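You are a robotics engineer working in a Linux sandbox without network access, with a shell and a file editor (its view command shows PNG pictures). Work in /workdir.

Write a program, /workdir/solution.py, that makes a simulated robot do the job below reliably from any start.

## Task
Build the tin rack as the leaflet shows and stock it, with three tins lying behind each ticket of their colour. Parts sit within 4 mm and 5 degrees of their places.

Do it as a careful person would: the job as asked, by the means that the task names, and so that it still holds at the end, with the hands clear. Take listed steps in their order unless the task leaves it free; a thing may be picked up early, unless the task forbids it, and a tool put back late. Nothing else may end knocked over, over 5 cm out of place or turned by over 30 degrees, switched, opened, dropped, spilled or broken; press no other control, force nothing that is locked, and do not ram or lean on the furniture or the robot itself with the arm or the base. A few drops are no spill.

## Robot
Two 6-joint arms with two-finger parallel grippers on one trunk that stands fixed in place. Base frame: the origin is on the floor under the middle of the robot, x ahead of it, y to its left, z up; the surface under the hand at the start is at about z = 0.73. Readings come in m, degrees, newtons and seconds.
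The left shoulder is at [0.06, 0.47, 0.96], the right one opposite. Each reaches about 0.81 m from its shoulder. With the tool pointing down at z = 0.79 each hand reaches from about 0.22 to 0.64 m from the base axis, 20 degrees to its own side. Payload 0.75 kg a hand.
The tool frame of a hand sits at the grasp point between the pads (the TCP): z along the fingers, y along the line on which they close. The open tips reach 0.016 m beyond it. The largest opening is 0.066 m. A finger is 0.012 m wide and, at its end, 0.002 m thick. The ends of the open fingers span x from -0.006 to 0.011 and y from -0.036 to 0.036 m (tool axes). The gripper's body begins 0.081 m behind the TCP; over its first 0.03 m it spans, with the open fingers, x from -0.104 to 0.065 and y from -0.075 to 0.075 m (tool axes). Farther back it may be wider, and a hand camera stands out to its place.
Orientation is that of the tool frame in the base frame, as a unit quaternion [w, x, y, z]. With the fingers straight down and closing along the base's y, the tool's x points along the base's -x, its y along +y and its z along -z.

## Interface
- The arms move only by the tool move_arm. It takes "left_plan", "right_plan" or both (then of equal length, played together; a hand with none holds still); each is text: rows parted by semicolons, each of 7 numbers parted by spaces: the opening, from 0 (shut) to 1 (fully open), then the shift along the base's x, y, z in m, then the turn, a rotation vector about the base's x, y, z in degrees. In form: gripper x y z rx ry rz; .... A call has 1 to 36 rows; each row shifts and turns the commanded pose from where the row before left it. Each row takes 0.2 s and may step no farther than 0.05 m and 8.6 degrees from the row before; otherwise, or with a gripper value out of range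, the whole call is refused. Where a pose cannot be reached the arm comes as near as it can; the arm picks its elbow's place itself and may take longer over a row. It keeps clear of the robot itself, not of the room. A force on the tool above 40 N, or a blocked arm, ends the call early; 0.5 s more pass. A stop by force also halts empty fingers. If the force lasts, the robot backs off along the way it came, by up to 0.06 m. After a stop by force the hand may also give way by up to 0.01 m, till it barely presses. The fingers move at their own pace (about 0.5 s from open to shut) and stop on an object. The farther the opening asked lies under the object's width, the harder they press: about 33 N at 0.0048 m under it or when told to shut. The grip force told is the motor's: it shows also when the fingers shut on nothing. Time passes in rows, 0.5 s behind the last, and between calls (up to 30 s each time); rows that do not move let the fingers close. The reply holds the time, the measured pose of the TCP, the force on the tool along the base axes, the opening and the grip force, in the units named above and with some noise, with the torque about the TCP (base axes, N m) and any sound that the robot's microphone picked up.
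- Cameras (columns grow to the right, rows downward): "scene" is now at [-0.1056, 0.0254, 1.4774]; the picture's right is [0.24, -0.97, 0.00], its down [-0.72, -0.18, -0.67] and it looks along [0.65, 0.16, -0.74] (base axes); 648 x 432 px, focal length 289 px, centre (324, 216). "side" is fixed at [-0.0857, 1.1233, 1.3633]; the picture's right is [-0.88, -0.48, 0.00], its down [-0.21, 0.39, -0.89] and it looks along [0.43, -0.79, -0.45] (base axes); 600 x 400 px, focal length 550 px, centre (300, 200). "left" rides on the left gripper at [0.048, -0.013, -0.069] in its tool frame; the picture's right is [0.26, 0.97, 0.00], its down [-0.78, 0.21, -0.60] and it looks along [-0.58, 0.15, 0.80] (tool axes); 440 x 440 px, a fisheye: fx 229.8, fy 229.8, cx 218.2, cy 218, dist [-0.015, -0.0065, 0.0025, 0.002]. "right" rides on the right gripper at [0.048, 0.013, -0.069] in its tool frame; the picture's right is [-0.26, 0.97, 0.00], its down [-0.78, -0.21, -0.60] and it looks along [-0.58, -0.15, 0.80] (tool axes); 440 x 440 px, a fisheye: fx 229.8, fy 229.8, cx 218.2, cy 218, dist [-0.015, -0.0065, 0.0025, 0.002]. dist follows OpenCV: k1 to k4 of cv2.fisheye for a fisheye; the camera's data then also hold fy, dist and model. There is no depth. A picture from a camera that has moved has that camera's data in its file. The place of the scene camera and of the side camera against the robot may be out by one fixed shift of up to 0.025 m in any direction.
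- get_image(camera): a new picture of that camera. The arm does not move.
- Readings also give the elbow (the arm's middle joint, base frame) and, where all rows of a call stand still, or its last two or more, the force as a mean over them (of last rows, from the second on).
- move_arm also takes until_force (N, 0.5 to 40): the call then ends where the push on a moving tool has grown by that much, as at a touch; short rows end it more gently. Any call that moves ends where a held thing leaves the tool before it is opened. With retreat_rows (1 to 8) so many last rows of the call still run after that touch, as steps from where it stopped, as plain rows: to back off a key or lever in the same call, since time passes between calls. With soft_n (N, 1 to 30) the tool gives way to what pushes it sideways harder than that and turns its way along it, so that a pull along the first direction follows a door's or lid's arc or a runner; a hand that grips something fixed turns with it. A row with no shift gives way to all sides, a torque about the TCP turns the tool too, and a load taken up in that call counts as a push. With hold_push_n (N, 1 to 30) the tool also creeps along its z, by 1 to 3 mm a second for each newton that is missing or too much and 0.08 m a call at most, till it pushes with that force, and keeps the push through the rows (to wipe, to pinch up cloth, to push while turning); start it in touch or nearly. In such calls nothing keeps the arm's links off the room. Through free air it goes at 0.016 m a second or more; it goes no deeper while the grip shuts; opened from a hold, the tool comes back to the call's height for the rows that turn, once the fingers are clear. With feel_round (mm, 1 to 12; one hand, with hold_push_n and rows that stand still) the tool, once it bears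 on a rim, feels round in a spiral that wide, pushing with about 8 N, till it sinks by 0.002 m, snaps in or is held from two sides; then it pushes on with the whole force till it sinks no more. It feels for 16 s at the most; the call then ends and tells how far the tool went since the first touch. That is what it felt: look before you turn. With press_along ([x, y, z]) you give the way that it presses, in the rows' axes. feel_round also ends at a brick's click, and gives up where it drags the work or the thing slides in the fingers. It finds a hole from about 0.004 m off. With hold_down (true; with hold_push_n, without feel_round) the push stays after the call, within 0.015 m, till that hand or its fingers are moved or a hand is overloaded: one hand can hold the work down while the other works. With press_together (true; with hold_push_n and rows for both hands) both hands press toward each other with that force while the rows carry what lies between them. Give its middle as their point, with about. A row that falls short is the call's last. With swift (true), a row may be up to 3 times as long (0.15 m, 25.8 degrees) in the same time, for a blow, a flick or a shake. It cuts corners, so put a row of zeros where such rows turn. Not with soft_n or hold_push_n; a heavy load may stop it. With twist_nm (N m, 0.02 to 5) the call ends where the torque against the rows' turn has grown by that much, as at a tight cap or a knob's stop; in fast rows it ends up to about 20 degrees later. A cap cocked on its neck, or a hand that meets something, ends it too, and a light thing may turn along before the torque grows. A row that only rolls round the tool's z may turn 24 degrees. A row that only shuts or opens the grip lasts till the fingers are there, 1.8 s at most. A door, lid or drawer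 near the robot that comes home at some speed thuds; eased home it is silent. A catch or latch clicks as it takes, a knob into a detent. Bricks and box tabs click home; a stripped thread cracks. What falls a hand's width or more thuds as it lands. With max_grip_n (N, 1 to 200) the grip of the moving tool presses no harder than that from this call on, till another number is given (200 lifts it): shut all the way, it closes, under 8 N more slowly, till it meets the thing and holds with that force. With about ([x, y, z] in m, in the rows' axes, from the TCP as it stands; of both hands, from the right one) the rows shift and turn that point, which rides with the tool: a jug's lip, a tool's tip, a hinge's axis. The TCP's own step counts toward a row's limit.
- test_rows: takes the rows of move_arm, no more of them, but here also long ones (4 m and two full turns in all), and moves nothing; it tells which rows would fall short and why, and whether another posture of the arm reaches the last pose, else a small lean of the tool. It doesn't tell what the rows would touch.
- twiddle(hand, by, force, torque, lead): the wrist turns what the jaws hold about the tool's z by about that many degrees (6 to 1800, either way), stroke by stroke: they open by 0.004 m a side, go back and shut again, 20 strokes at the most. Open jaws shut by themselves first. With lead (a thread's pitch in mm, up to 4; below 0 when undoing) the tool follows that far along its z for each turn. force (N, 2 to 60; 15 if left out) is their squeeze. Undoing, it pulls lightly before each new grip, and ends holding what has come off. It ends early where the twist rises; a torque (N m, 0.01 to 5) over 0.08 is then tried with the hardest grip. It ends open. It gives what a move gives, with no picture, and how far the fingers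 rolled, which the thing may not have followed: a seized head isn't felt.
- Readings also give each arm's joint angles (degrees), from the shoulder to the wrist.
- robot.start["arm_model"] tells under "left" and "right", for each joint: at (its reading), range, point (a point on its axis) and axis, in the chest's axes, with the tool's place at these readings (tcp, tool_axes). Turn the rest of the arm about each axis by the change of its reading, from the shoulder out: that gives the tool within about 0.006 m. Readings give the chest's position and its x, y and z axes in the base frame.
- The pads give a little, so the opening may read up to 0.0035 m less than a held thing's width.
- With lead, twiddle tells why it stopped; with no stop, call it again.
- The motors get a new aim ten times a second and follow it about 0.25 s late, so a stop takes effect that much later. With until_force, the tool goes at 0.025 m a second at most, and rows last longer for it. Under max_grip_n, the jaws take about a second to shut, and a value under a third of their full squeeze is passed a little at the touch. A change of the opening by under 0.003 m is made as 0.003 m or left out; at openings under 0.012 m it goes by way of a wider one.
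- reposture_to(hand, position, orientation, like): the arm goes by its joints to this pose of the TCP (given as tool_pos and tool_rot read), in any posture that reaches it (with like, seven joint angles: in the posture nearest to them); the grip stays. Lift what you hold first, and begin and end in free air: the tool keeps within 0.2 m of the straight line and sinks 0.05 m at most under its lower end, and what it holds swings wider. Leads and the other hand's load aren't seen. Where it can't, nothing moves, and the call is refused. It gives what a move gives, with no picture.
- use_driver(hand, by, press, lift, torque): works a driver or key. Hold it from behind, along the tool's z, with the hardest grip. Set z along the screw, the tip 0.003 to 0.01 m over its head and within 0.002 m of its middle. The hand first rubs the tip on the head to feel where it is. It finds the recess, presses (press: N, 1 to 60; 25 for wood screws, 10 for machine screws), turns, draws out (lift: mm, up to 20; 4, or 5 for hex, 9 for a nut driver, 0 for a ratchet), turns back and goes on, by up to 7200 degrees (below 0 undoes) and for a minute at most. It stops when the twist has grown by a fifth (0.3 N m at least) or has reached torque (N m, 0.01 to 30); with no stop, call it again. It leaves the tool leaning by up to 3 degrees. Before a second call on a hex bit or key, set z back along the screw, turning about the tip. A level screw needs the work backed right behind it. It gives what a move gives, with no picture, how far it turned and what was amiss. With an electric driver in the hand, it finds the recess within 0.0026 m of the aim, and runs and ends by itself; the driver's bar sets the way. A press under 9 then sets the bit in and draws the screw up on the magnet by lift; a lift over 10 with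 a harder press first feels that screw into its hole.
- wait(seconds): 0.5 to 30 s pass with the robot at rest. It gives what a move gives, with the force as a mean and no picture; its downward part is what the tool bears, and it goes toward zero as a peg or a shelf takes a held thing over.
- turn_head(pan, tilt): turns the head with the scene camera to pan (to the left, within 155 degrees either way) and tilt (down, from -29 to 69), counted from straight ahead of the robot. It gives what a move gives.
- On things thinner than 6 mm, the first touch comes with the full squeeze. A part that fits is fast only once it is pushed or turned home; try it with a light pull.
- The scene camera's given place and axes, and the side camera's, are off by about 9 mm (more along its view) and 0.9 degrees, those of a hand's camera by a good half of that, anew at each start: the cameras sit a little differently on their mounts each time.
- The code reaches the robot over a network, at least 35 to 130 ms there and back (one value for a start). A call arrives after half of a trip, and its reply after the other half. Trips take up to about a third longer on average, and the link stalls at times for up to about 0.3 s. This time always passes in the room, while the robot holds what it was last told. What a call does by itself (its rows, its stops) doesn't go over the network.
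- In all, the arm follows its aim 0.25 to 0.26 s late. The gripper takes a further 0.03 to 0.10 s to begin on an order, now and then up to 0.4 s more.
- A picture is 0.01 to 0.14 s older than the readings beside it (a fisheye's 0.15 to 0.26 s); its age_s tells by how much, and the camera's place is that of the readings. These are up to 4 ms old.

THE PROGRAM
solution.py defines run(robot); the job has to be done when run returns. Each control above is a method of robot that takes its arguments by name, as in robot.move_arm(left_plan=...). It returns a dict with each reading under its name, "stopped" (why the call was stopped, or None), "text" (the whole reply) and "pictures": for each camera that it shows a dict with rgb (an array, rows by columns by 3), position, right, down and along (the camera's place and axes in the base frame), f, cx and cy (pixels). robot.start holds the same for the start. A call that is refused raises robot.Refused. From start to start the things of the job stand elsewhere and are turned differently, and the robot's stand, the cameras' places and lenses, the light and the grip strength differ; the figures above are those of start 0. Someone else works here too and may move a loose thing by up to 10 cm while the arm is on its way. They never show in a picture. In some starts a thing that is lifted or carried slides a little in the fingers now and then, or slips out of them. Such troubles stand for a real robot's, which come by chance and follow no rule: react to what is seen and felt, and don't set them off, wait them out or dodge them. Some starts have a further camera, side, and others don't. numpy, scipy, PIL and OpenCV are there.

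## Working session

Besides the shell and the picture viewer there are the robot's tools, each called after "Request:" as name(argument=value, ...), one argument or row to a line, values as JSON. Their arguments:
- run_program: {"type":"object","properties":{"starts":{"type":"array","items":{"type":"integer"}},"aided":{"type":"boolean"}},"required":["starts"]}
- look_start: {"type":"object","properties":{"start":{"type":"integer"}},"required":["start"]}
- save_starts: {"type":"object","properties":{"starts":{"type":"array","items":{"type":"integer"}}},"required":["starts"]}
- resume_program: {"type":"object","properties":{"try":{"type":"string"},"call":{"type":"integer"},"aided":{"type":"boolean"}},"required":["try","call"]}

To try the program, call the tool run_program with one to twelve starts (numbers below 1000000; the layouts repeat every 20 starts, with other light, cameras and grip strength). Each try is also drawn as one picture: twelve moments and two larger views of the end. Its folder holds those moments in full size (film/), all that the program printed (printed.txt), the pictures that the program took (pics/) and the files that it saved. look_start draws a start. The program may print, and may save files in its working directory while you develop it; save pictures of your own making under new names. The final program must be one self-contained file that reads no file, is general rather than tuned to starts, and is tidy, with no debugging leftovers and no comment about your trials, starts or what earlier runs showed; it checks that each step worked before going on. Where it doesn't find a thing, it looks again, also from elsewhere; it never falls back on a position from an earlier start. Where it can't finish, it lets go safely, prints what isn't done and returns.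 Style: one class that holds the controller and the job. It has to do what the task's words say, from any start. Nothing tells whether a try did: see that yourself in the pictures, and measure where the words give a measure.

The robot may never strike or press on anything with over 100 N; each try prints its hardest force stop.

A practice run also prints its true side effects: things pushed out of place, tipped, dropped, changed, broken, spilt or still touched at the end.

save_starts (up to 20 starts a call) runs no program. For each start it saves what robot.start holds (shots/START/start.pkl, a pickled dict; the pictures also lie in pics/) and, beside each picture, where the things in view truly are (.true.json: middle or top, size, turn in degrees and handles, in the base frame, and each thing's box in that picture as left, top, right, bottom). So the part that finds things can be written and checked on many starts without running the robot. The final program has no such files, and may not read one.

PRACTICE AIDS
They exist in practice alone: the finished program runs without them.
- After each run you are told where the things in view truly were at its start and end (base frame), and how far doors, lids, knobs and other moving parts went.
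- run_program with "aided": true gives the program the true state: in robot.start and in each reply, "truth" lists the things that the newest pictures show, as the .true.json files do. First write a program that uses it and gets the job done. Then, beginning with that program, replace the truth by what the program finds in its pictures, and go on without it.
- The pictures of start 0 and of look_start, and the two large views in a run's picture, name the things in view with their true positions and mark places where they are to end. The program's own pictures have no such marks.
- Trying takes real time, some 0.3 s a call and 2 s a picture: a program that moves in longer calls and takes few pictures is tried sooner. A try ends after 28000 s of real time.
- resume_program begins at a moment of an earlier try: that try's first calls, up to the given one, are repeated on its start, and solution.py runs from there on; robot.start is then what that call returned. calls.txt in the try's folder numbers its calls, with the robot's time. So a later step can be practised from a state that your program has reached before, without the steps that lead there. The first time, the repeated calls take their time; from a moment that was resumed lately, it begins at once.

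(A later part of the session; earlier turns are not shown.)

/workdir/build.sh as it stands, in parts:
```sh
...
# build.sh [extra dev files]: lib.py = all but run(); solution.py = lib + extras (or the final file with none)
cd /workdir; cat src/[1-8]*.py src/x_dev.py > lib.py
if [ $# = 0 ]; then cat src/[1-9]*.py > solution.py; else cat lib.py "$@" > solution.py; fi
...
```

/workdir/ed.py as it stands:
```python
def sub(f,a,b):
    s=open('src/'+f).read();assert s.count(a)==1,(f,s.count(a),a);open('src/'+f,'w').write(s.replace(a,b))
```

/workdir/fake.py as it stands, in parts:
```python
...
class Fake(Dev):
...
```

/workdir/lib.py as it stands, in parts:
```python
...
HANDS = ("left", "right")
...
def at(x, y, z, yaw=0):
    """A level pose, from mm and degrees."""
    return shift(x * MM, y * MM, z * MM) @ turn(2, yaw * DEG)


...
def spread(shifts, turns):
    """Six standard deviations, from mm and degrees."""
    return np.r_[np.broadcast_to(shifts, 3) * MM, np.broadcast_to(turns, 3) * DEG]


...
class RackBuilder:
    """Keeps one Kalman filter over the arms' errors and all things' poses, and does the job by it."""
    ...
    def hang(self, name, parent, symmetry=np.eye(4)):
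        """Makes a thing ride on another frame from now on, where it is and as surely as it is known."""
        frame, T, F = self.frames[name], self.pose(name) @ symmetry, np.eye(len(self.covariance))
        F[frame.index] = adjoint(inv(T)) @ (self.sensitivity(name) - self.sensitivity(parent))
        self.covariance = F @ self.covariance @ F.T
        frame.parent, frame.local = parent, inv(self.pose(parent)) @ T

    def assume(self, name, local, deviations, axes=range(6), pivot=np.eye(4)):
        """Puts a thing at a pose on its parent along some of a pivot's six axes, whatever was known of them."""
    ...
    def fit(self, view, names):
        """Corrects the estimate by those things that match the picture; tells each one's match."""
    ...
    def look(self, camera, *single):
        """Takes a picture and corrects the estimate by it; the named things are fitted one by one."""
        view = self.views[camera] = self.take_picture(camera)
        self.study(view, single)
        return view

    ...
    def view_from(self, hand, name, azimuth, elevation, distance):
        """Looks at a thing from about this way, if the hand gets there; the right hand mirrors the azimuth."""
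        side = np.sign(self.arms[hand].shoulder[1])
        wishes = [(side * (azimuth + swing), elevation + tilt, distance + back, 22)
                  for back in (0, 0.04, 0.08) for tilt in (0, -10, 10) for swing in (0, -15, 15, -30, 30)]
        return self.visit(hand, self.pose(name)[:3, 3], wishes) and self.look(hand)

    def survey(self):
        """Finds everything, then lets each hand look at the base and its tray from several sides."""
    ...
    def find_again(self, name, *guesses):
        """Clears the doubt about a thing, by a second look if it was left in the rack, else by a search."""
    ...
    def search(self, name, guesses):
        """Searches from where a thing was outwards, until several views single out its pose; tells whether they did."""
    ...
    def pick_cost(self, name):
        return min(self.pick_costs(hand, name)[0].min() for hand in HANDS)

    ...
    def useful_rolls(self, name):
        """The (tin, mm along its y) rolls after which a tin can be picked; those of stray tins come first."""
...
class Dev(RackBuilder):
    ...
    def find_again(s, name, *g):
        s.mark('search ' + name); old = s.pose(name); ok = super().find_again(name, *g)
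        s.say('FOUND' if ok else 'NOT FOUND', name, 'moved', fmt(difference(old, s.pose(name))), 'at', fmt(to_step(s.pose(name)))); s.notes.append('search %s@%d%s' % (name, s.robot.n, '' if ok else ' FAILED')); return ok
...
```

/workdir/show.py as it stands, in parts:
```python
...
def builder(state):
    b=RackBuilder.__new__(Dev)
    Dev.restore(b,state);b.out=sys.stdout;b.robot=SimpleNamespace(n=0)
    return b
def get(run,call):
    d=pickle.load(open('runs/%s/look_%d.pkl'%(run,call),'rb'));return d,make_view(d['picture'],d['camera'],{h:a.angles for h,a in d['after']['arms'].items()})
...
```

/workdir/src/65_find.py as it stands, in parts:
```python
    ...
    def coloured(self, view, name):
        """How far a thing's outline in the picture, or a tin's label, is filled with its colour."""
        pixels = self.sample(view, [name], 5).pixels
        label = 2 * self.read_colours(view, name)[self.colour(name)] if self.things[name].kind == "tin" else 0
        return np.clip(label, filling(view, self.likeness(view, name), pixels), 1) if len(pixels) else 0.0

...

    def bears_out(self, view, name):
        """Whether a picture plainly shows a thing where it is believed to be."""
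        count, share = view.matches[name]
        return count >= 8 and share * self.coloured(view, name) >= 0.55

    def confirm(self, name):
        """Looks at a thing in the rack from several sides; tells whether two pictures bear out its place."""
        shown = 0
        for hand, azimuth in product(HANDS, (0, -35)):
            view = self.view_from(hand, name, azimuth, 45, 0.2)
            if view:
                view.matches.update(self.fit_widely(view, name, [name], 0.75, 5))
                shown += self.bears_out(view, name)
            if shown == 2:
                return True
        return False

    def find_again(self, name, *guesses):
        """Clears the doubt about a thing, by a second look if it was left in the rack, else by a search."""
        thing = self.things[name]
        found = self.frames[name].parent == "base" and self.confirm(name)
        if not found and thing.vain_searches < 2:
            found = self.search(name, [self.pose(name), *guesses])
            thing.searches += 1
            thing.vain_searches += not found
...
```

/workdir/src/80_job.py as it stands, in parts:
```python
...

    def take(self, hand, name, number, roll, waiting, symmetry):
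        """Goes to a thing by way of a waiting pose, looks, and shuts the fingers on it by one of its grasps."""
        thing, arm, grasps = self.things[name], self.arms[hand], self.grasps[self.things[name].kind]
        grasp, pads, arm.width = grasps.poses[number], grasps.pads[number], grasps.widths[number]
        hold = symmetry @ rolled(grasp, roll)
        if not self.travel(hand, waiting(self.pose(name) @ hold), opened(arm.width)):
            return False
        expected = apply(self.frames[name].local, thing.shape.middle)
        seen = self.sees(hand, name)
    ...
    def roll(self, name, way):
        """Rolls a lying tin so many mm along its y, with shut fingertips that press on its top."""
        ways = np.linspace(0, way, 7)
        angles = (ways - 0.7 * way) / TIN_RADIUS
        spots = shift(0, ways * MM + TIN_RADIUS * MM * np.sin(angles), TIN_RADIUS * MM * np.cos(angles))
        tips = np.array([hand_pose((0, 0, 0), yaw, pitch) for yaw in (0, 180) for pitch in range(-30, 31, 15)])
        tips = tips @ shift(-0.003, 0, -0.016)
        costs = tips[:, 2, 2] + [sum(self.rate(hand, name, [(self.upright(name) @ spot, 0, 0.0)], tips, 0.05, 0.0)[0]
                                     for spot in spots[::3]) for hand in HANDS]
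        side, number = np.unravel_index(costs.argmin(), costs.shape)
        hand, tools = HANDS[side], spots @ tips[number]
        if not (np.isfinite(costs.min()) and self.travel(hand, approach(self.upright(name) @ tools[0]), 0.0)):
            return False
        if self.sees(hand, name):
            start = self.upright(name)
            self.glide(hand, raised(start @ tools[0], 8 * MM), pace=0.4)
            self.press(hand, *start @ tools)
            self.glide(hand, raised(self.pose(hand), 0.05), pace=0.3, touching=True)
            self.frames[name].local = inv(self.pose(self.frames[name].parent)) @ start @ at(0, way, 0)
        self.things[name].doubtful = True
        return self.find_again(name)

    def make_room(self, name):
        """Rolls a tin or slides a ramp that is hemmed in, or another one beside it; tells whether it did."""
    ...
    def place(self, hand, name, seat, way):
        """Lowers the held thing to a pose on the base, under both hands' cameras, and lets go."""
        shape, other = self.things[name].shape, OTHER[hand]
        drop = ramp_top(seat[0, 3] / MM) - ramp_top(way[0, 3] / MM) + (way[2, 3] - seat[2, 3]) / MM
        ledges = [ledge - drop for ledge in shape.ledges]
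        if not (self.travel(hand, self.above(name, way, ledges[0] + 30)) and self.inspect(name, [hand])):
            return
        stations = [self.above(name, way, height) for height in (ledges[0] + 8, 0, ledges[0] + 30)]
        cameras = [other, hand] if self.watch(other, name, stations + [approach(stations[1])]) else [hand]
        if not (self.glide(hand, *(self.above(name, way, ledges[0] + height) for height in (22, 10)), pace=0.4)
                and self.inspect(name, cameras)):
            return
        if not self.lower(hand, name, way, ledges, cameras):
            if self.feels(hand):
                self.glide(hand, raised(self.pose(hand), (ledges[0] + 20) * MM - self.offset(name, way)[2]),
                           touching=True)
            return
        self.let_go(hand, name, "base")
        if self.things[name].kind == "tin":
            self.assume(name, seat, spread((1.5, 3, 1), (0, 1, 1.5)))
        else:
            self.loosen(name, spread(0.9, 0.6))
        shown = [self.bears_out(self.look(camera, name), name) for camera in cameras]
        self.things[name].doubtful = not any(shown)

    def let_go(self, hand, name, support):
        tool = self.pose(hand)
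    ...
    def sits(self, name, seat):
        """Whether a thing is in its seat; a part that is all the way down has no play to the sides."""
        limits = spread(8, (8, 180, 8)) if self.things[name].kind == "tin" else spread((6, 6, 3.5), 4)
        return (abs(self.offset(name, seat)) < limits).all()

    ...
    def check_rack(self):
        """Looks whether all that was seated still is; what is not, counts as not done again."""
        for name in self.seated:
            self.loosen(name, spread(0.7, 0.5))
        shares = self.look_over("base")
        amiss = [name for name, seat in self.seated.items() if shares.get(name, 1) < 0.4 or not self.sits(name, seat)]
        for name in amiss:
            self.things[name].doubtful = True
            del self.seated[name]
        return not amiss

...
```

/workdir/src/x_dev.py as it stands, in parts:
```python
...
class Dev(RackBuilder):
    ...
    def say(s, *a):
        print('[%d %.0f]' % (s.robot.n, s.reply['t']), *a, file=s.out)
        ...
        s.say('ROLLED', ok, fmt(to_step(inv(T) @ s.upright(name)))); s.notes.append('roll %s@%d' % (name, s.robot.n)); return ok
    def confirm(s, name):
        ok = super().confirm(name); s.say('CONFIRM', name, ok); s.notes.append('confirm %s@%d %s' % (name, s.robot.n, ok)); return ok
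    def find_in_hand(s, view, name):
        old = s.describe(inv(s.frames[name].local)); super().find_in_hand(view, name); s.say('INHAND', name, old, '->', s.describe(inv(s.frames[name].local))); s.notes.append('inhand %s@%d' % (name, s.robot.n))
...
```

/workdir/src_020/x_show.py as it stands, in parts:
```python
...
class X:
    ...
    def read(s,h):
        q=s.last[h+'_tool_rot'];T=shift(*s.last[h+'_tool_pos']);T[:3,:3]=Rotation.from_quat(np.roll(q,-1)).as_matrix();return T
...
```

```bash
cd /workdir; export OMP_NUM_THREADS=1 OPENBLAS_NUM_THREADS=1; python - <<'E'
from ed import sub
sub('80_job.py','''        self.things[name].doubtful = True
        return self.find_again(name)
''','''        self.things[name].doubtful = True
        self.find_again(name)
        return True
''')
E
./build.sh src/x_roll.py; cat > t_roll.py <<'E'
from fake import *
for i in map(int,sys.argv[1:]):
    b=Fake(i);b.survey();tins=[n for n,t in b.things.items() if t.kind=='tin']
    b.find_again=lambda n,*g:setattr(b.things[n],'doubtful',False) or True
    for k,side in ((0,1),(4,-1),(8,-1),(3,1)):
        n=tins[k];old={m:b.frames[m].local for m in tins};b.frames[n].local=at(30*side,0,2)@old[n];b.things[n].searches=1
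        t=time.time();c=b.pick_cost(n);print(i,n,c,b.useful_rolls(n),b.useful_rolls(tins[k+3*side]),b.make_room(n),b.pick_cost(n),'%.1fs'%(time.time()-t));b.things[n].searches=0
        for m in tins:b.frames[m].local=old[m]
    print(b.out.getvalue()[-900:])
E
timeout 500 python t_roll.py 2 0
```

```text
2 tin 12 inf [('tin 12', -30)] [('tin 12', -30)] True 0.0 1.0s
2 tin 16 inf [('tin 16', 30), ('tin 13', -30)] [('tin 16', 30), ('tin 13', -30)] True 0.0 1.2s
2 tin 20 inf [('tin 20', 30)] [('tin 20', 30)] True 0.0 0.8s
2 tin 15 inf [('tin 15', -30), ('tin 18', 30)] [('tin 15', -30)] True 0.0 1.1s
.  -0. -92.] 30
[23 78] r move [ 470 -254  853] err [-0.02  0.   -0.04] [ 0.  0. -0.] F [0 0 0] gap 0.0  
[24 80] r move [ 470 -254  806] err [-0.02  0.   -0.04] [ 0.  0. -0.] F [0 0 0] gap 0.0  
[26 91] r touch [ 524 -258  797] err [ 0.   -0.03 -0.03] [0. 0. 0.] F [0 0 0] gap 0.0  
[27 93] r touch [ 524 -258  847] err [-0.  0. -0.] [-0.  0.  0.] F [0 0 0] gap 0.0  
[27 93] ROLLED True [-0. 30.  0.][0. 0. 0.]
[27 93] MARK roll
[27 93] ROLL tin 15 [471.46 -71.44 763.  ][ -0.  -0. -92.] -30
[28 96] r move [490 -86 851] err [-0.02 -0.    0.04] [-0. -0. -0.] F [0 0 0] gap 0.0  
[29 98] r move [490 -79 805] err [ 0.06  0.03 -0.02] [-0.    0.01 -0.  ] F [0 0 0] gap 0.0  
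[31 109] r touch [430 -79 797] err [ 0.02 -0.03 -0.02] [ 0.   -0.01  0.  ] F [0 0 0] gap 0.0  
[32 111] r touch [430 -79 847] err [ 0.  0. -0.] [ 0. -0.  0.] F [0 0 0] gap 0.0  
[32 111] ROLLED True [  0. -30.   0.][0. 0. 0.]

0 tin 12 inf [('tin 12', -30)] [('tin 12', -30)] True 0.0 0.6s
0 tin 16 inf [('tin 16', 30), ('tin 13', -30)] [('tin 16', 30), ('tin 13', -30)] True 0.0 0.8s
0 tin 20 inf [('tin 20', 30)] [('tin 20', 30)] True 0.0 0.6s
0 tin 15 inf [('tin 15', -30), ('tin 18', 30)] [('tin 15', -30)] True 0.0 0.8s
-0. -92.] 30
[23 69] r move [ 469 -305  853] err [ 0.01 -0.03  0.06] [-0.  0.  0.] F [0 0 0] gap 0.0  
[24 71] r move [ 469 -305  806] err [ 0.01 -0.03  0.06] [-0.  0.  0.] F [0 0 0] gap 0.0  
[26 82] r touch [ 523 -308  797] err [0.03 0.02 0.05] [ 0. -0. -0.] F [0 0 0] gap 0.0  
[27 85] r touch [ 523 -308  847] err [-0. -0. -0.] [-0.  0.  0.] F [0 0 0] gap 0.0  
[27 85] ROLLED True [ 0. 30.  0.][0. 0. 0.]
[27 85] MARK roll
[27 85] ROLL tin 15 [ 470.12 -122.1   763.  ][ -0.  -0. -92.] -30
[28 87] r move [ 489 -126  853] err [-0.05 -0.04  0.06] [-0.  0.  0.] F [0 0 0] gap 0.0  
[29 89] r move [ 489 -126  806] err [-0.05 -0.04 -0.04] [-0.  0.  0.] F [0 0 0] gap 0.0  
[31 100] r touch [ 429 -126  798] err [-0.03 -0.01  0.02] [ 0.  0. -0.] F [0 0 0] gap 0.0  
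[32 102] r touch [ 429 -126  848] err [-0.  0.  0.] [-0.  0. -0.] F [0 0 0] gap 0.0  
[32 102] ROLLED True [ -0. -30.   0.][0. 0. 0.]
```

Request:
run_program(
  starts=[522,600,601,607,612,616],
  aided=true,
)

```text
start 522: the program ran to its end; ended at 408 s after 88 calls; force stops 0; side effects: none; picture: runs/021_start522/film.png
truly, at the start (base frame, m): tin rack base middle [0.544, 0.149, 0.738], turned -90.0 degrees; ramp middle [0.36, 0.467, 0.763], turned 180.0 degrees; tomato ticket middle [0.438, 0.327, 0.752], turned 0.0 degrees; small tomato puree tin middle [0.438, -0.16, 0.761], turned -92.0 degrees; small tomato puree tin middle [0.358, -0.067, 0.761], turned -92.0 degrees; small tomato puree tin middle [0.519, -0.254, 0.761], turned -92.0 degrees; ramp middle [0.438, 0.467, 0.763], turned 180.0 degrees; peas ticket middle [0.516, 0.327, 0.752], turned 0.0 degrees; small garden pea tin middle [0.351, -0.247, 0.761], turned -92.0 degrees; small garden pea tin middle [0.526, -0.074, 0.761], turned -92.0 degrees; small garden pea tin middle [0.442, -0.071, 0.761], turned -92.0 degrees; ramp middle [0.516, 0.467, 0.763], turned 180.0 degrees; milk ticket middle [0.36, 0.327, 0.752], turned 0.0 degrees; small milk tin middle [0.522, -0.164, 0.761], turned -92.0 degrees; small milk tin middle [0.435, -0.25, 0.761], turned -92.0 degrees; small milk tin middle [0.354, -0.157, 0.761], turned -92.0 degrees
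truly, at the end (base frame, m): tin rack base middle [0.544, 0.149, 0.738], turned -90.0 degrees; ramp middle [0.36, 0.467, 0.763], turned 180.0 degrees; tomato ticket middle [0.438, 0.327, 0.752], turned 0.0 degrees; small tomato puree tin middle [0.438, -0.16, 0.761], turned -92.0 degrees; small tomato puree tin middle [0.358, -0.067, 0.761], turned -92.0 degrees; small tomato puree tin middle [0.52, -0.253, 0.761], turned -92.0 degrees; ramp middle [0.438, 0.467, 0.763], turned 180.0 degrees; peas ticket middle [0.516, 0.327, 0.752], turned 0.0 degrees; small garden pea tin middle [0.351, -0.247, 0.761], turned -92.0 degrees; small garden pea tin middle [0.527, -0.072, 0.761], turned -92.0 degrees; small garden pea tin middle [0.441, -0.07, 0.761], turned -92.0 degrees; ramp middle [0.516, 0.467, 0.763], turned 180.0 degrees; milk ticket middle [0.36, 0.327, 0.752], turned 0.0 degrees; small milk tin middle [0.522, -0.165, 0.761], turned -92.0 degrees; small milk tin middle [0.435, -0.25, 0.761], turned -92.0 degrees; small milk tin middle [0.355, -0.157, 0.761], turned -92.0 degrees
tin 20 to tin 17 want tin 20 apart 53 cost inf -> rolls 1 apart 86 cost 0.0
tin 18 to tin 15 want tin 18 apart 53 cost inf -> rolls 1 apart 85 cost 0.0
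tin 19 to tin 16 want tin 19 apart 52 cost inf -> rolls 1 apart 84 cost 0.0
cpu 196 pics 29

start 600: the program ran to its end; ended at 403 s after 88 calls; force stops 0; side effects: none; picture: runs/021_start600/film.png
truly, at the start (base frame, m): tin rack base middle [0.511, 0.098, 0.738], turned -92.0 degrees; ramp middle [0.36, 0.417, 0.763], turned 180.0 degrees; tomato ticket middle [0.438, 0.277, 0.752], turned 0.0 degrees; small tomato puree tin middle [0.437, -0.211, 0.761], turned -92.0 degrees; small tomato puree tin middle [0.356, -0.118, 0.761], turned -92.0 degrees; small tomato puree tin middle [0.518, -0.304, 0.761], turned -92.0 degrees; ramp middle [0.438, 0.417, 0.763], turned 180.0 degrees; peas ticket middle [0.516, 0.277, 0.752], turned 0.0 degrees; small garden pea tin middle [0.35, -0.298, 0.761], turned -92.0 degrees; small garden pea tin middle [0.524, -0.124, 0.761], turned -92.0 degrees; small garden pea tin middle [0.44, -0.121, 0.761], turned -92.0 degrees; ramp middle [0.516, 0.417, 0.763], turned 180.0 degrees; milk ticket middle [0.36, 0.277, 0.752], turned 0.0 degrees; small milk tin middle [0.521, -0.214, 0.761], turned -92.0 degrees; small milk tin middle [0.434, -0.301, 0.761], turned -92.0 degrees; small milk tin middle [0.353, -0.208, 0.761], turned -92.0 degrees
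truly, at the end (base frame, m): tin rack base middle [0.511, 0.098, 0.738], turned -92.0 degrees; ramp middle [0.36, 0.417, 0.763], turned 180.0 degrees; tomato ticket middle [0.438, 0.277, 0.752], turned 0.0 degrees; small tomato puree tin middle [0.436, -0.211, 0.761], turned -92.0 degrees; small tomato puree tin middle [0.355, -0.118, 0.761], turned -92.0 degrees; small tomato puree tin middle [0.519, -0.304, 0.761], turned -92.0 degrees; ramp middle [0.438, 0.417, 0.763], turned 180.0 degrees; peas ticket middle [0.516, 0.277, 0.752], turned 0.0 degrees; small garden pea tin middle [0.35, -0.298, 0.761], turned -92.0 degrees; small garden pea tin middle [0.524, -0.124, 0.761], turned -92.0 degrees; small garden pea tin middle [0.439, -0.116, 0.761], turned -92.0 degrees; ramp middle [0.516, 0.417, 0.763], turned 180.0 degrees; milk ticket middle [0.36, 0.277, 0.752], turned 0.0 degrees; small milk tin middle [0.52, -0.216, 0.761], turned -92.0 degrees; small milk tin middle [0.435, -0.307, 0.761], turned -92.0 degrees; small milk tin middle [0.353, -0.208, 0.761], turned -92.0 degrees
tin 17 to tin 20 want tin 17 apart 53 cost inf -> rolls 1 apart 84 cost 0.0
tin 19 to tin 16 want tin 16 apart 53 cost inf -> rolls 1 apart 83 cost 0.0
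tin 15 to tin 12 want tin 12 apart 52 cost inf -> rolls 1 apart 83 cost 0.0
cpu 189 pics 29

start 601: the program ran to its end; ended at 399 s after 88 calls; force stops 0; side effects: none; picture: runs/021_start601/film.png
truly, at the start (base frame, m): tin rack base middle [0.437, 0.041, 0.738], turned -86.0 degrees; ramp middle [0.31, 0.367, 0.763], turned 180.0 degrees; tomato ticket middle [0.388, 0.227, 0.752], turned 0.0 degrees; small tomato puree tin middle [0.386, -0.292, 0.761], turned -92.0 degrees; small tomato puree tin middle [0.306, -0.199, 0.761], turned -92.0 degrees; small tomato puree tin middle [0.467, -0.385, 0.761], turned -92.0 degrees; ramp middle [0.388, 0.367, 0.763], turned 180.0 degrees; peas ticket middle [0.466, 0.227, 0.752], turned 0.0 degrees; small garden pea tin middle [0.299, -0.379, 0.761], turned -92.0 degrees; small garden pea tin middle [0.474, -0.205, 0.761], turned -92.0 degrees; small garden pea tin middle [0.39, -0.202, 0.761], turned -92.0 degrees; ramp middle [0.466, 0.367, 0.763], turned 180.0 degrees; milk ticket middle [0.31, 0.227, 0.752], turned 0.0 degrees; small milk tin middle [0.47, -0.295, 0.761], turned -92.0 degrees; small milk tin middle [0.383, -0.382, 0.761], turned -92.0 degrees; small milk tin middle [0.302, -0.289, 0.761], turned -92.0 degrees
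truly, at the end (base frame, m): tin rack base middle [0.437, 0.041, 0.738], turned -86.0 degrees; ramp middle [0.31, 0.367, 0.763], turned 180.0 degrees; tomato ticket middle [0.388, 0.227, 0.752], turned 0.0 degrees; small tomato puree tin middle [0.39, -0.292, 0.761], turned -92.0 degrees; small tomato puree tin middle [0.308, -0.201, 0.761], turned -92.0 degrees; small tomato puree tin middle [0.469, -0.385, 0.761], turned -92.0 degrees; ramp middle [0.388, 0.367, 0.763], turned 180.0 degrees; peas ticket middle [0.466, 0.227, 0.752], turned 0.0 degrees; small garden pea tin middle [0.302, -0.379, 0.761], turned -92.0 degrees; small garden pea tin middle [0.476, -0.205, 0.761], turned -92.0 degrees; small garden pea tin middle [0.393, -0.202, 0.761], turned -92.0 degrees; ramp middle [0.466, 0.367, 0.763], turned 180.0 degrees; milk ticket middle [0.31, 0.227, 0.752], turned 0.0 degrees; small milk tin middle [0.473, -0.295, 0.761], turned -92.0 degrees; small milk tin middle [0.385, -0.382, 0.761], turned -92.0 degrees; small milk tin middle [0.306, -0.287, 0.761], turned -92.0 degrees
tin 12 to tin 15 want tin 15 apart 52 cost inf -> rolls 1 apart 84 cost 0.0
tin 20 to tin 17 want tin 20 apart 52 cost inf -> rolls 1 apart 84 cost 0.0
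tin 13 to tin 16 want tin 13 apart 51 cost inf -> rolls 1 apart 83 cost 0.0
cpu 187 pics 29

start 607: the program ran to its end; ended at 399 s after 88 calls; force stops 0; side effects: none; picture: runs/021_start607/film.png
truly, at the start (base frame, m): tin rack base middle [0.56, -0.002, 0.738], turned -91.0 degrees; ramp middle [0.41, 0.317, 0.763], turned 180.0 degrees; tomato ticket middle [0.488, 0.177, 0.752], turned 0.0 degrees; small tomato puree tin middle [0.49, -0.312, 0.761], turned -91.0 degrees; small tomato puree tin middle [0.407, -0.22, 0.761], turned -91.0 degrees; small tomato puree tin middle [0.572, -0.403, 0.761], turned -91.0 degrees; ramp middle [0.488, 0.317, 0.763], turned 180.0 degrees; peas ticket middle [0.566, 0.177, 0.752], turned 0.0 degrees; small garden pea tin middle [0.404, -0.4, 0.761], turned -91.0 degrees; small garden pea tin middle [0.575, -0.223, 0.761], turned -91.0 degrees; small garden pea tin middle [0.491, -0.222, 0.761], turned -91.0 degrees; ramp middle [0.566, 0.317, 0.763], turned 180.0 degrees; milk ticket middle [0.41, 0.177, 0.752], turned 0.0 degrees; small milk tin middle [0.574, -0.313, 0.761], turned -91.0 degrees; small milk tin middle [0.488, -0.402, 0.761], turned -91.0 degrees; small milk tin middle [0.406, -0.31, 0.761], turned -91.0 degrees
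truly, at the end (base frame, m): tin rack base middle [0.56, -0.002, 0.738], turned -91.0 degrees; ramp middle [0.41, 0.317, 0.763], turned 180.0 degrees; tomato ticket middle [0.488, 0.177, 0.752], turned 0.0 degrees; small tomato puree tin middle [0.49, -0.313, 0.761], turned -91.0 degrees; small tomato puree tin middle [0.409, -0.219, 0.761], turned -91.0 degrees; small tomato puree tin middle [0.573, -0.403, 0.761], turned -91.0 degrees; ramp middle [0.488, 0.317, 0.763], turned 180.0 degrees; peas ticket middle [0.566, 0.177, 0.752], turned 0.0 degrees; small garden pea tin middle [0.406, -0.401, 0.761], turned -91.0 degrees; small garden pea tin middle [0.576, -0.223, 0.761], turned -91.0 degrees; small garden pea tin middle [0.493, -0.222, 0.761], turned -91.0 degrees; ramp middle [0.566, 0.317, 0.763], turned 180.0 degrees; milk ticket middle [0.41, 0.177, 0.752], turned 0.0 degrees; small milk tin middle [0.574, -0.313, 0.761], turned -91.0 degrees; small milk tin middle [0.49, -0.402, 0.761], turned -91.0 degrees; small milk tin middle [0.405, -0.31, 0.761], turned -91.0 degrees
tin 12 to tin 15 want tin 15 apart 53 cost inf -> rolls 1 apart 84 cost 0.0
tin 16 to tin 13 want tin 16 apart 52 cost inf -> rolls 1 apart 84 cost 0.0
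tin 14 to tin 17 want tin 14 apart 52 cost inf -> rolls 1 apart 83 cost 0.0
cpu 190 pics 29

start 612: the program ran to its end; ended at 399 s after 88 calls; force stops 0; side effects: none; picture: runs/021_start612/film.png
truly, at the start (base frame, m): tin rack base middle [0.514, 0.147, 0.738], turned -88.0 degrees; ramp middle [0.36, 0.467, 0.763], turned 180.0 degrees; tomato ticket middle [0.438, 0.327, 0.752], turned 0.0 degrees; small tomato puree tin middle [0.435, -0.167, 0.761], turned -87.0 degrees; small tomato puree tin middle [0.347, -0.081, 0.761], turned -87.0 degrees; small tomato puree tin middle [0.524, -0.253, 0.761], turned -87.0 degrees; ramp middle [0.438, 0.467, 0.763], turned 180.0 degrees; peas ticket middle [0.516, 0.327, 0.752], turned 0.0 degrees; small garden pea tin middle [0.356, -0.261, 0.761], turned -87.0 degrees; small garden pea tin middle [0.515, -0.073, 0.761], turned -87.0 degrees; small garden pea tin middle [0.431, -0.077, 0.761], turned -87.0 degrees; ramp middle [0.516, 0.467, 0.763], turned 180.0 degrees; milk ticket middle [0.36, 0.327, 0.752], turned 0.0 degrees; small milk tin middle [0.519, -0.163, 0.761], turned -87.0 degrees; small milk tin middle [0.44, -0.257, 0.761], turned -87.0 degrees; small milk tin middle [0.352, -0.171, 0.761], turned -87.0 degrees
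truly, at the end (base frame, m): tin rack base middle [0.514, 0.147, 0.738], turned -88.0 degrees; ramp middle [0.36, 0.467, 0.763], turned 180.0 degrees; tomato ticket middle [0.438, 0.327, 0.752], turned 0.0 degrees; small tomato puree tin middle [0.436, -0.164, 0.761], turned -87.0 degrees; small tomato puree tin middle [0.347, -0.081, 0.761], turned -87.0 degrees; small tomato puree tin middle [0.525, -0.252, 0.761], turned -87.0 degrees; ramp middle [0.438, 0.467, 0.763], turned 180.0 degrees; peas ticket middle [0.516, 0.327, 0.752], turned 0.0 degrees; small garden pea tin middle [0.356, -0.261, 0.761], turned -87.0 degrees; small garden pea tin middle [0.515, -0.065, 0.761], turned -87.0 degrees; small garden pea tin middle [0.43, -0.077, 0.761], turned -87.0 degrees; ramp middle [0.516, 0.467, 0.763], turned 180.0 degrees; milk ticket middle [0.36, 0.327, 0.752], turned 0.0 degrees; small milk tin middle [0.52, -0.163, 0.761], turned -87.0 degrees; small milk tin middle [0.44, -0.263, 0.761], turned -87.0 degrees; small milk tin middle [0.351, -0.171, 0.761], turned -87.0 degrees
tin 18 to tin 15 want tin 18 apart 54 cost inf -> rolls 1 apart 85 cost 0.0
tin 16 to tin 13 want tin 16 apart 53 cost inf -> rolls 1 apart 84 cost 0.0
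tin 17 to tin 20 want tin 17 apart 51 cost inf -> rolls 1 apart 85 cost 0.0
cpu 183 pics 29

start 616: the program ran to its end; ended at 400 s after 88 calls; force stops 0; side effects: none; picture: runs/021_start616/film.png
truly, at the start (base frame, m): tin rack base middle [0.537, 0.101, 0.738], turned -90.0 degrees; ramp middle [0.36, 0.417, 0.763], turned 180.0 degrees; tomato ticket middle [0.438, 0.277, 0.752], turned 0.0 degrees; small tomato puree tin middle [0.444, -0.215, 0.761], turned -90.0 degrees; small tomato puree tin middle [0.36, -0.125, 0.761], turned -90.0 degrees; small tomato puree tin middle [0.528, -0.305, 0.761], turned -90.0 degrees; ramp middle [0.438, 0.417, 0.763], turned 180.0 degrees; peas ticket middle [0.516, 0.277, 0.752], turned 0.0 degrees; small garden pea tin middle [0.36, -0.305, 0.761], turned -90.0 degrees; small garden pea tin middle [0.528, -0.125, 0.761], turned -90.0 degrees; small garden pea tin middle [0.444, -0.125, 0.761], turned -90.0 degrees; ramp middle [0.516, 0.417, 0.763], turned 180.0 degrees; milk ticket middle [0.36, 0.277, 0.752], turned 0.0 degrees; small milk tin middle [0.528, -0.215, 0.761], turned -90.0 degrees; small milk tin middle [0.444, -0.305, 0.761], turned -90.0 degrees; small milk tin middle [0.36, -0.215, 0.761], turned -90.0 degrees
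truly, at the end (base frame, m): tin rack base middle [0.537, 0.101, 0.738], turned -90.0 degrees; ramp middle [0.36, 0.417, 0.763], turned 180.0 degrees; tomato ticket middle [0.438, 0.277, 0.752], turned 0.0 degrees; small tomato puree tin middle [0.443, -0.212, 0.761], turned -90.0 degrees; small tomato puree tin middle [0.361, -0.12, 0.761], turned -90.0 degrees; small tomato puree tin middle [0.529, -0.301, 0.761], turned -90.0 degrees; ramp middle [0.438, 0.417, 0.763], turned 180.0 degrees; peas ticket middle [0.516, 0.277, 0.752], turned 0.0 degrees; small garden pea tin middle [0.36, -0.305, 0.761], turned -90.0 degrees; small garden pea tin middle [0.528, -0.125, 0.761], turned -90.0 degrees; small garden pea tin middle [0.445, -0.125, 0.761], turned -90.0 degrees; ramp middle [0.516, 0.417, 0.763], turned 180.0 degrees; milk ticket middle [0.36, 0.277, 0.752], turned 0.0 degrees; small milk tin middle [0.529, -0.215, 0.761], turned -90.0 degrees; small milk tin middle [0.443, -0.305, 0.761], turned -90.0 degrees; small milk tin middle [0.36, -0.215, 0.761], turned -90.0 degrees
tin 12 to tin 15 want tin 12 apart 51 cost inf -> rolls 1 apart 84 cost 0.0
tin 16 to tin 19 want tin 19 apart 51 cost inf -> rolls 1 apart 85 cost 0.0
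tin 20 to tin 17 want tin 17 apart 53 cost inf -> rolls 1 apart 85 cost 0.0
cpu 192 pics 29
```

```bash
cd /workdir; python - <<'E'
import glob
run='020_start514'
c=[l.split() for l in open('runs/%s/calls.txt'%run) if 'get_image' in l]
p=[f.split('/')[-1] for f in sorted(glob.glob('runs/%s/pics/*.png'%run)) if not f.split('/')[-1].startswith('000')]
print(len(c),len(p))
for a,b in zip(c,p):
    if 255<int(a[0])<312 or int(a[0])>455: print(a[0],a[1],b,end='; ')
E
echo; grep -h "^cpu" runs/01[2348]_*/printed.txt /dev/null -H | grep "search ticket" | cut -c1-200
```

```text
171 171
256 522.6 296_right.png; 257 523.0 297_left.png; 263 531.6 303_right.png; 264 532.3 304_left.png; 267 541.6 307_left.png; 269 554.2 310_left.png; 271 572.3 312_left.png; 276 578.6 317_left.png; 278 584.4 320_left.png; 281 591.9 323_right.png; 282 592.5 324_left.png; 288 601.1 330_right.png; 289 601.7 331_left.png; 291 611.7 333_right.png; 295 617.6 338_right.png; 297 623.9 340_right.png; 300 632.5 343_left.png; 301 633.0 344_right.png; 307 642.1 350_left.png; 308 642.6 351_right.png; 310 649.9 354_right.png; 461 954.6 512_left.png; 462 955.2 513_right.png; 464 961.5 515_left.png; 467 970.9 518_left.png; 470 980.4 521_right.png; 472 984.2 523_right.png; 
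runs/014_start127/printed.txt:cpu 144 pics 188 slide base@39 slide parts tray@123 slide parts tray@155 slide tins tray@167 slide tins tray@197 search ticket 7@303
runs/014_start147/printed.txt:cpu 174 pics 199 slide base@39 search ramp 3@75 slide parts tray@150 slide parts tray@182 slide tins tray@194 slide tins tray@224 search ticket 7@316
runs/014_start65/printed.txt:cpu 131 pics 161 search ticket 7@209
runs/014_start67/printed.txt:cpu 145 pics 202 slide base@39 slide parts tray@141 slide parts tray@173 slide tins tray@184 slide tins tray@217 search ticket 7@329 slip tin 18@522 search tin 18@529
runs/018_start305/printed.txt:cpu 178 pics 169 search ticket 7@207 slip tin 15@272 search tin 15@277 search tins tray@426 search tin 13@432
```

```bash
cd /workdir; cat > a_sit.py <<'E'
import glob,re,collections
import numpy as np
np.set_printoptions(linewidth=200,precision=1,suppress=True)
R=collections.defaultdict(list);F=collections.defaultdict(list)
for f in sorted(glob.glob('runs/01[2-9]_*/dev.txt')):
    L=open(f).read().split('\n');name=None
    for i,l in enumerate(L):
        m=re.search(r'PLACE \w+ (\w+) ',l)
        if m:name=m.group(1)
        if ' look ' in l and 'off [' in l and ' look ' in L[i-1] and ' move ' in L[i-2] and 'off [' not in L[i-2]:
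            v=[float(x) for x in re.findall(r'-?\d+\.\d*',l.split('off')[-1])];R[name].append((v,f[5:-8],l.split()[0],L[i+1].split()[2]))
        m=re.search(r'final (\w+) \d+ (.*)',l)
        if m:F[m.group(1)].append([float(x) for x in re.findall(r'-?\d+\.\d*',m.group(2))])
for k,r in R.items():
    if k=='tin':continue
    a=np.array([x[0] for x in r]);print(k,len(a),'sd',a.std(0),'min',a.min(0),'max',a.max(0))
    s=np.max(abs(a)/(6,6,3.5,4,4,4),1)
    for j in np.argsort(-s)[:7]:print('   ',a[j],*r[j][1:])
for k,a in F.items():
    a=np.array(a);print('final',k,len(a),'sd',a.std(0),'min',a.min(0),'max',a.max(0))
E
python a_sit.py; for r in 014_start127 014_start65 018_start305; do grep -B3 -A8 "MARK search ticket" runs/$r/dev.txt | sed -E 's/ +/ /g' | cut -c1-190; echo; done
```

```text
ramp 245 sd [0.5 0.3 0.2 0.2 0.1 0.1] min [-3.5 -0.7  0.2 -0.3 -0.4 -0.3] max [0.7 0.7 1.4 1.2 0.3 0.4]
    [-3.5 -0.5  1.4  0.4 -0.4 -0.3] 012_start57 [99 DONE
    [ 0.  -0.3  1.1  0.3  0.3 -0.1] 019_start410 [45 DONE
    [0.6 0.3 0.9 1.2 0.2 0.4] 012_start54 [72 DONE
    [ 0.2 -0.3  1.  -0.1  0.1 -0.1] 012_start54 [53 DONE
    [ 0.4 -0.2  1.   0.3  0.3 -0. ] 016_start20 [56 DONE
    [-0.1  0.3  1.   0.1  0.3 -0. ] 018_start306 [108 DONE
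    [-0.  -0.4  1.   0.4  0.1 -0. ] 017_start216 [132 DONE
divider 308 sd [0.7 0.7 0.8 0.2 0.2 0.1] min [-7.9 -9.3 -2.1 -0.5 -1.  -0.7] max [4.1 1.4 9.7 2.3 0.7 0.5]
    [ 4.1 -1.7  9.7  2.3  0.7  0.3] 013_start67 [247 TAKE
    [-7.9 -9.3  1.9  0.3 -0.3 -0.7] 019_start401 [166 TAKE
    [-2.   0.3  2.5 -0.1 -1.  -0.1] 019_start401 [188 DONE
    [ 0.  -0.3 -2.1  0.2 -0.5  0.3] 016_start26 [188 DONE
    [-0.7  0.7 -1.9 -0.   0.3  0.3] 018_start302 [215 DONE
    [-0.1  0.  -1.8  0.1 -0.9  0.2] 016_start23 [160 DONE
    [-0.5  1.1 -1.7  0.1 -0.1 -0. ] 016_start28 [198 DONE
header 71 sd [0.8 1.  0.4 0.2 0.4 0.2] min [-3.8 -5.9 -1.3 -0.4 -0.4 -0.5] max [0.2 3.1 0.7 0.3 1.8 0.4]
    [-0.4 -5.9  0.7 -0.2 -0.1 -0. ] 016_start29 [220 DONE
    [-3.8 -0.4 -1.1 -0.   1.8 -0.3] 012_start42 [241 TAKE
    [-2.1 -3.3 -0.1 -0.1  0.3 -0.1] 014_start64 [200 DONE
    [-1.   3.1  0.2 -0.2  0.3  0. ] 019_start403 [255 DONE
    [-2.7 -0.8 -0.1 -0.2  1.  -0.3] 018_start304 [243 DONE
    [-2.6 -1.4 -0.6 -0.3  1.2 -0.3] 017_start212 [216 DONE
    [-2.5 -0.6 -0.6 -0.2  1.1 -0.1] 016_start24 [301 DONE
ticket 205 sd [1.1 0.9 0.7 0.2 0.3 0.2] min [-4.7 -3.8 -5.  -0.7 -1.5 -1.8] max [3.4 7.  3.2 0.9 0.7 0.7]
    [-0.2  0.3 -5.   0.2  0.4  0.3] 017_start214 [588 NOT
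    [-4.1  7.   0.1  0.   0.2  0. ] 018_start311 [269 TAKE
    [ 0.3  1.   3.2  0.   0.1 -0.4] 019_start402 [326 DONE
    [-4.2  5.4  0.2  0.1 -0.2  0.7] 013_start70 [247 DONE
    [ 1.8 -3.1  2.9  0.9  0.   0.4] 016_start33 [372 DONE
    [-0.2  1.2 -2.8  0.3  0.2  0.1] 018_start306 [274 DONE
    [-4.1  4.8  0.2  0.2 -0.5  0.3] 013_start70 [228 DONE
final ramp 180 sd [0.3 0.3 0.2 0.2 0.2 0.1] min [-0.9 -0.5 -0.2 -0.4 -0.3 -0.5] max [0.4 0.8 1.3 0.5 0.6 0.2]
final divider 236 sd [0.4 0.3 0.2 0.2 0.1 0.1] min [-1.7 -0.8 -1.2 -0.5  0.1 -0.4] max [-0.1  0.6 -0.1  0.8  0.7  0.3]
final header 59 sd [0.4 0.3 0.2 0.1 0.2 0.2] min [-2.2 -0.9 -1.4 -0.1  0.2 -0.4] max [-0.5  0.3 -0.5  0.2  0.9  0.2]
final ticket 180 sd [0.3 0.4 0.2 0.1 0.2 0.2] min [-1.1 -0.8 -0.8 -0.4 -0.4 -0.4] max [0.6 1.  0.3 0.4 0.5 0.4]
final tin 486 sd [0.3 1.3 0.3 0.2 0.3 0.2] min [-1.2 -3.4 -0.2 -0.6 -0.  -3.1] max [1.1 2.8 1.3 0.6 7.6 0.5]
[296 628] l move [438 15 871] err [-0.9 -1.5 -2. ] [ 0.1 -0.1 -0. ] F [ 1.7 -0.8 -3.8] gap 10.8 
[297 628] look right 1.0s cam [-0. 0. -0.][-0. -0. -0.] base:197/0.67 divider10:28/0.36 ticket7:20/0.50 ticket 7[-0. 0.1 0.2][-0.1 0.1 -0.1] base[ 0.1 -0.1 0. ][ 0. 0. -0.1] off [-0.6 0.2 0.
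[298 628] look left 0.2s cam [-0.1 -0.2 0.3][-0. -0.1 0. ] base:54/0.89 ticket7:9/0.89 ticket 7[0.1 0. 0.1][ 0.1 -0. -0. ] off [-0.5 0.1 0.2][-0.1 -0.1 -0. ]
[298 628] MARK search ticket 7
[299 634] r move [ 359 -519 1022] err [-0.8 0.3 2. ] [-0.1 -0.2 -0.1] F [ 6.5 -1.5 1.6] gap 66.0 
[300 639] l move [419 54 928] err [ 0. -0.4 -0.1] [ 0.1 -0. 0.1] F [ 6.9 -7.7 -0.2] gap 66.0 
[301 639] look left 0.5s cam [ 0.3 -0.1 -0.9][ 0.1 -0.1 0.1] base:144/0.93 
[301 639] best fit 4.5 [438.9 8.2 778.1][ 0.9 -1. -98.4]
[302 648] l move [392 27 902] err [-0.1 0.1 -0.4] [-0. 0. -0.] F [ 1.9 -1.1 3.1] gap 66.0 
[303 648] look left 0.6s cam [-0.1 -0.3 -1.8][ 0.2 -0.2 0.1] base:139/0.99 
[303 648] best fit 6.6 [438.2 8.2 778. ][ 0.5 -0.9 -98.9]
[303 648] FOUND ticket 7 moved [ 0.6 -0. -0.3][ 0.2 -0.5 0.2] at [438.7 8.3 777.4][ 0.5 -0.4 -98.4]

[204 420] l move [468 222 830] err [0.9 0.6 0.9] [ 0.2 -0.1 0. ] F [ 1.7 -0.9 2.3] gap 17.7 
[205 420] look left 0.5s cam [ 0.1 0.3 -0.1][-0.2 0. 0.1] base:33/0.91 ticket7:16/0.44 
[205 420] MISSED gap 17.7 force 0 
[205 420] MARK search ticket 7
[206 424] l move [429 257 929] err [ 0.2 -1.3 1.2] [ 0.1 0.1 -0.1] F [ 6.4 -4.8 0. ] gap 66.0 
[207 424] look left 0.2s cam [-0.2 0.5 0.1][-0.1 -0. 0. ] base:109/0.92 
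[207 424] best fit 3.4 [463.7 221. 733. ][0. 0. 0.]
[208 432] l move [415 222 857] err [ 0.4 -0.7 0.3] [ 0. 0. -0.2] F [ 1. -0.4 2.7] gap 66.0 
[209 432] look left 0.5s cam [ 0.1 -0.4 -1.1][ 0.1 -0.1 0.1] base:26/1.00 partstray:62/0.48 ticket6:36/0.39 
[209 432] best fit 1.8 [463.3 222.9 733.9][4.8 0.7 0.1]
[209 432] FOUND ticket 7 moved [ 0. 2.2 -1.3][4.9 0.7 0.6] at [463.7 223.2 733.1][4.9 0.6 0.2]
[209 432] TAKE left ticket 7 u0.0 y0.0 z30.0 p0.0 roll 0

[202 392] l move [463 222 831] err [-0.4 1.4 2.1] [-0.1 -0.2 0.1] F [ 1.1 -0.3 3. ] gap 17.7 
[203 392] look left 0.4s cam [-0.1 0. -0.3][-0.3 -0. 0.1] base:42/0.88 ticket7:21/0.52 
[203 392] MISSED gap 17.7 force 0 
[203 392] MARK search ticket 7
[204 394] l move [431 254 919] err [ 1.9 -0.7 0.4] [-0.2 0.2 0.2] F [ 6.3 -4.2 -2. ] gap 65.5 
[205 394] look left 0.2s cam [0.3 0.5 0.2][-0.1 -0. 0. ] base:114/0.95 
[205 394] best fit 4/1 1/0 -1/0 -2/0 [461.3 222.2 732.7][ 2.4 2.1 177.2]
[206 405] l move [413 223 857] err [0. 0.2 0.8] [-0.1 0.1 -0.2] F [ 1.2 -0.5 3.5] gap 65.5 
[207 405] look left 0.1s cam [-0.1 -0. -0.1][-0.1 0.1 0.1] base:32/1.00 
[207 405] best fit 17/2 -3/0 -8/0 -12/0 [461.3 223. 732.9][ 0.8 0.9 179.3]
[207 405] FOUND ticket 7 moved [ 0.6 1.6 -1.1][ 0.9 0.9 179.7] at [461.3 223.2 732.8][ 0.8 0.8 179.2]
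[207 405] TAKE left ticket 7 u0.0 y0.0 z30.0 p-0.0f roll 0
```

```bash
cd /workdir; export OMP_NUM_THREADS=1 OPENBLAS_NUM_THREADS=1; cp src_020/65_find.py src/65_find.py; python - <<'E'
from ed import sub
sub('80_job.py','''    def take(self, hand, name, number''','''    def bears_out(self, view, name):
        """Whether a picture plainly shows a thing where it is believed to be."""
        count, share = view.matches[name]
        return count >= 8 and share * self.coloured(view, name) >= 0.55

    def confirm_ticket(self, name, seat):
        """Little of a ticket shows over its holder; tells whether closer looks find it in its seat after all."""
        thing, before, shown = self.things[name], self.frames[name].local, 0
        if thing.kind != "ticket":
            return False
        thing.doubtful = True
        for hand, azimuth in product(HANDS, (0, -35)):
            view = self.view_from(hand, name, azimuth, 35, 0.18)
            if view:
                self.assume(name, seat, spread((1.2, 1, 1.5), 1.5))
                view.matches.update(self.fit(view, [name]))
                shown += self.bears_out(view, name) and self.sits(name, seat)
            if shown == 2:
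                thing.doubtful = False
                return True
        self.assume(name, before, spread(2, 2))
        return False

    def take(self, hand, name, number''')
sub('80_job.py','''        shown = [self.bears_out(self.look(camera, name), name) for camera in cameras]
        self.things[name].doubtful = not any(shown)
''','''        shown = [self.bears_out(self.look(camera, name), name) for camera in cameras]
        settled = (any(shown) and self.sits(name, seat)) or self.confirm_ticket(name, seat)
        self.things[name].doubtful = not (settled or any(shown))
''')
sub('80_job.py','''        amiss = [name for name, seat in self.seated.items() if shares.get(name, 1) < 0.4 or not self.sits(name, seat)]
''','''        amiss = [name for name, seat in self.seated.items()
                 if not ((shares.get(name, 1) >= 0.4 and self.sits(name, seat)) or self.confirm_ticket(name, seat))]
''')
sub('x_dev.py','''    def confirm(s, name):
        ok = super().confirm(name); s.say('CONFIRM', name, ok); s.notes.append('confirm %s@%d %s' % (name, s.robot.n, ok)); return ok
''','''    def confirm_ticket(s, name, seat):
        ok = super().confirm_ticket(name, seat); s.say('CONFIRM', name, ok); s.notes.append('confirm %s@%d %s' % (name, s.robot.n, ok)); return ok
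    def bears_out(s, view, name):
        s.say('SHOWN', name, '%d/%.2f' % view.matches[name], '%.2f' % s.coloured(view, name)); return super().bears_out(view, name)
''')
E
./build.sh src/x_full.py; awk 'length>120' src/[1-9]*.py
cat > t_conf.py <<'E'
"""confirm_ticket's test on recorded views: positives (check_rack views), negatives (empty or raised seat)"""
import sys,glob,re
from show import *
P=[];N=[];U=[]
for run in sorted(r[5:] for p in sys.argv[1:] for r in glob.glob('runs/'+p)):
    L=open('runs/%s/dev.txt'%run).read().split('\n')
    ks=[i for i,l in enumerate(L) if 'MARK check' in l]
    if not ks: continue
    calls=[int(l.split()[0][1:]) for l in L[ks[0]:ks[0]+12] if ' look ' in l]
    d,v=get(run,calls[0]);b=builder(d['after']);seated={n:s for n,s in b.seated.items() if 'ticket' in n}
    def test(c,n,seat):
        d,v=get(run,c);b=builder(d['after']);b.hang(n,'base');b.assume(n,seat,spread((1.2,1,1.5),1.5));v.matches=RackBuilder.fit(b,v,[n])
        return v.matches[n][0],v.matches[n][1]*b.coloured(v,n),RackBuilder.bears_out(b,v,n) and b.sits(n,seat)
    for c in calls:
        for n,seat in seated.items(): P.append(test(c,n,seat));U.append(test(c,n,at(0,0,-7)@seat))
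    for i,l in enumerate(L):
        m=re.search(r'PLACE \w+ (ticket \d)',l)
        if m and m.group(1).endswith(list(seated)[0][-1]):
            c=[int(x.split()[0][1:]) for x in L[i:i+9] if ' look ' in x][1]
            for n in list(seated)[1:]: N.append(test(c,n,seated[n]))
for t,a in (('seated',P),('7 mm high',U),('empty',N)):
    a=np.array(a,float);a=a[a[:,0]>=8];print(t,len(a),'passed %.2f'%a[:,2].mean(),'score',np.percentile(a[:,1],[5,25,50,75,95]).round(2).tolist())
E
timeout 550 python t_conf.py '018_*' '019_start40[3568]'
```

```text
Traceback (most recent call last):
  File "/workdir/t_conf.py", line 19, in <module>
    c=[int(x.split()[0][1:]) for x in L[i:i+9] if ' look ' in x][1]
      ~~~~~~~~~~~~~~~~~~~~~~~~~~~~~~~~~~~~~~~~~~~~~~~~~~~~~~~~~~^^^
IndexError: list index out of range
```

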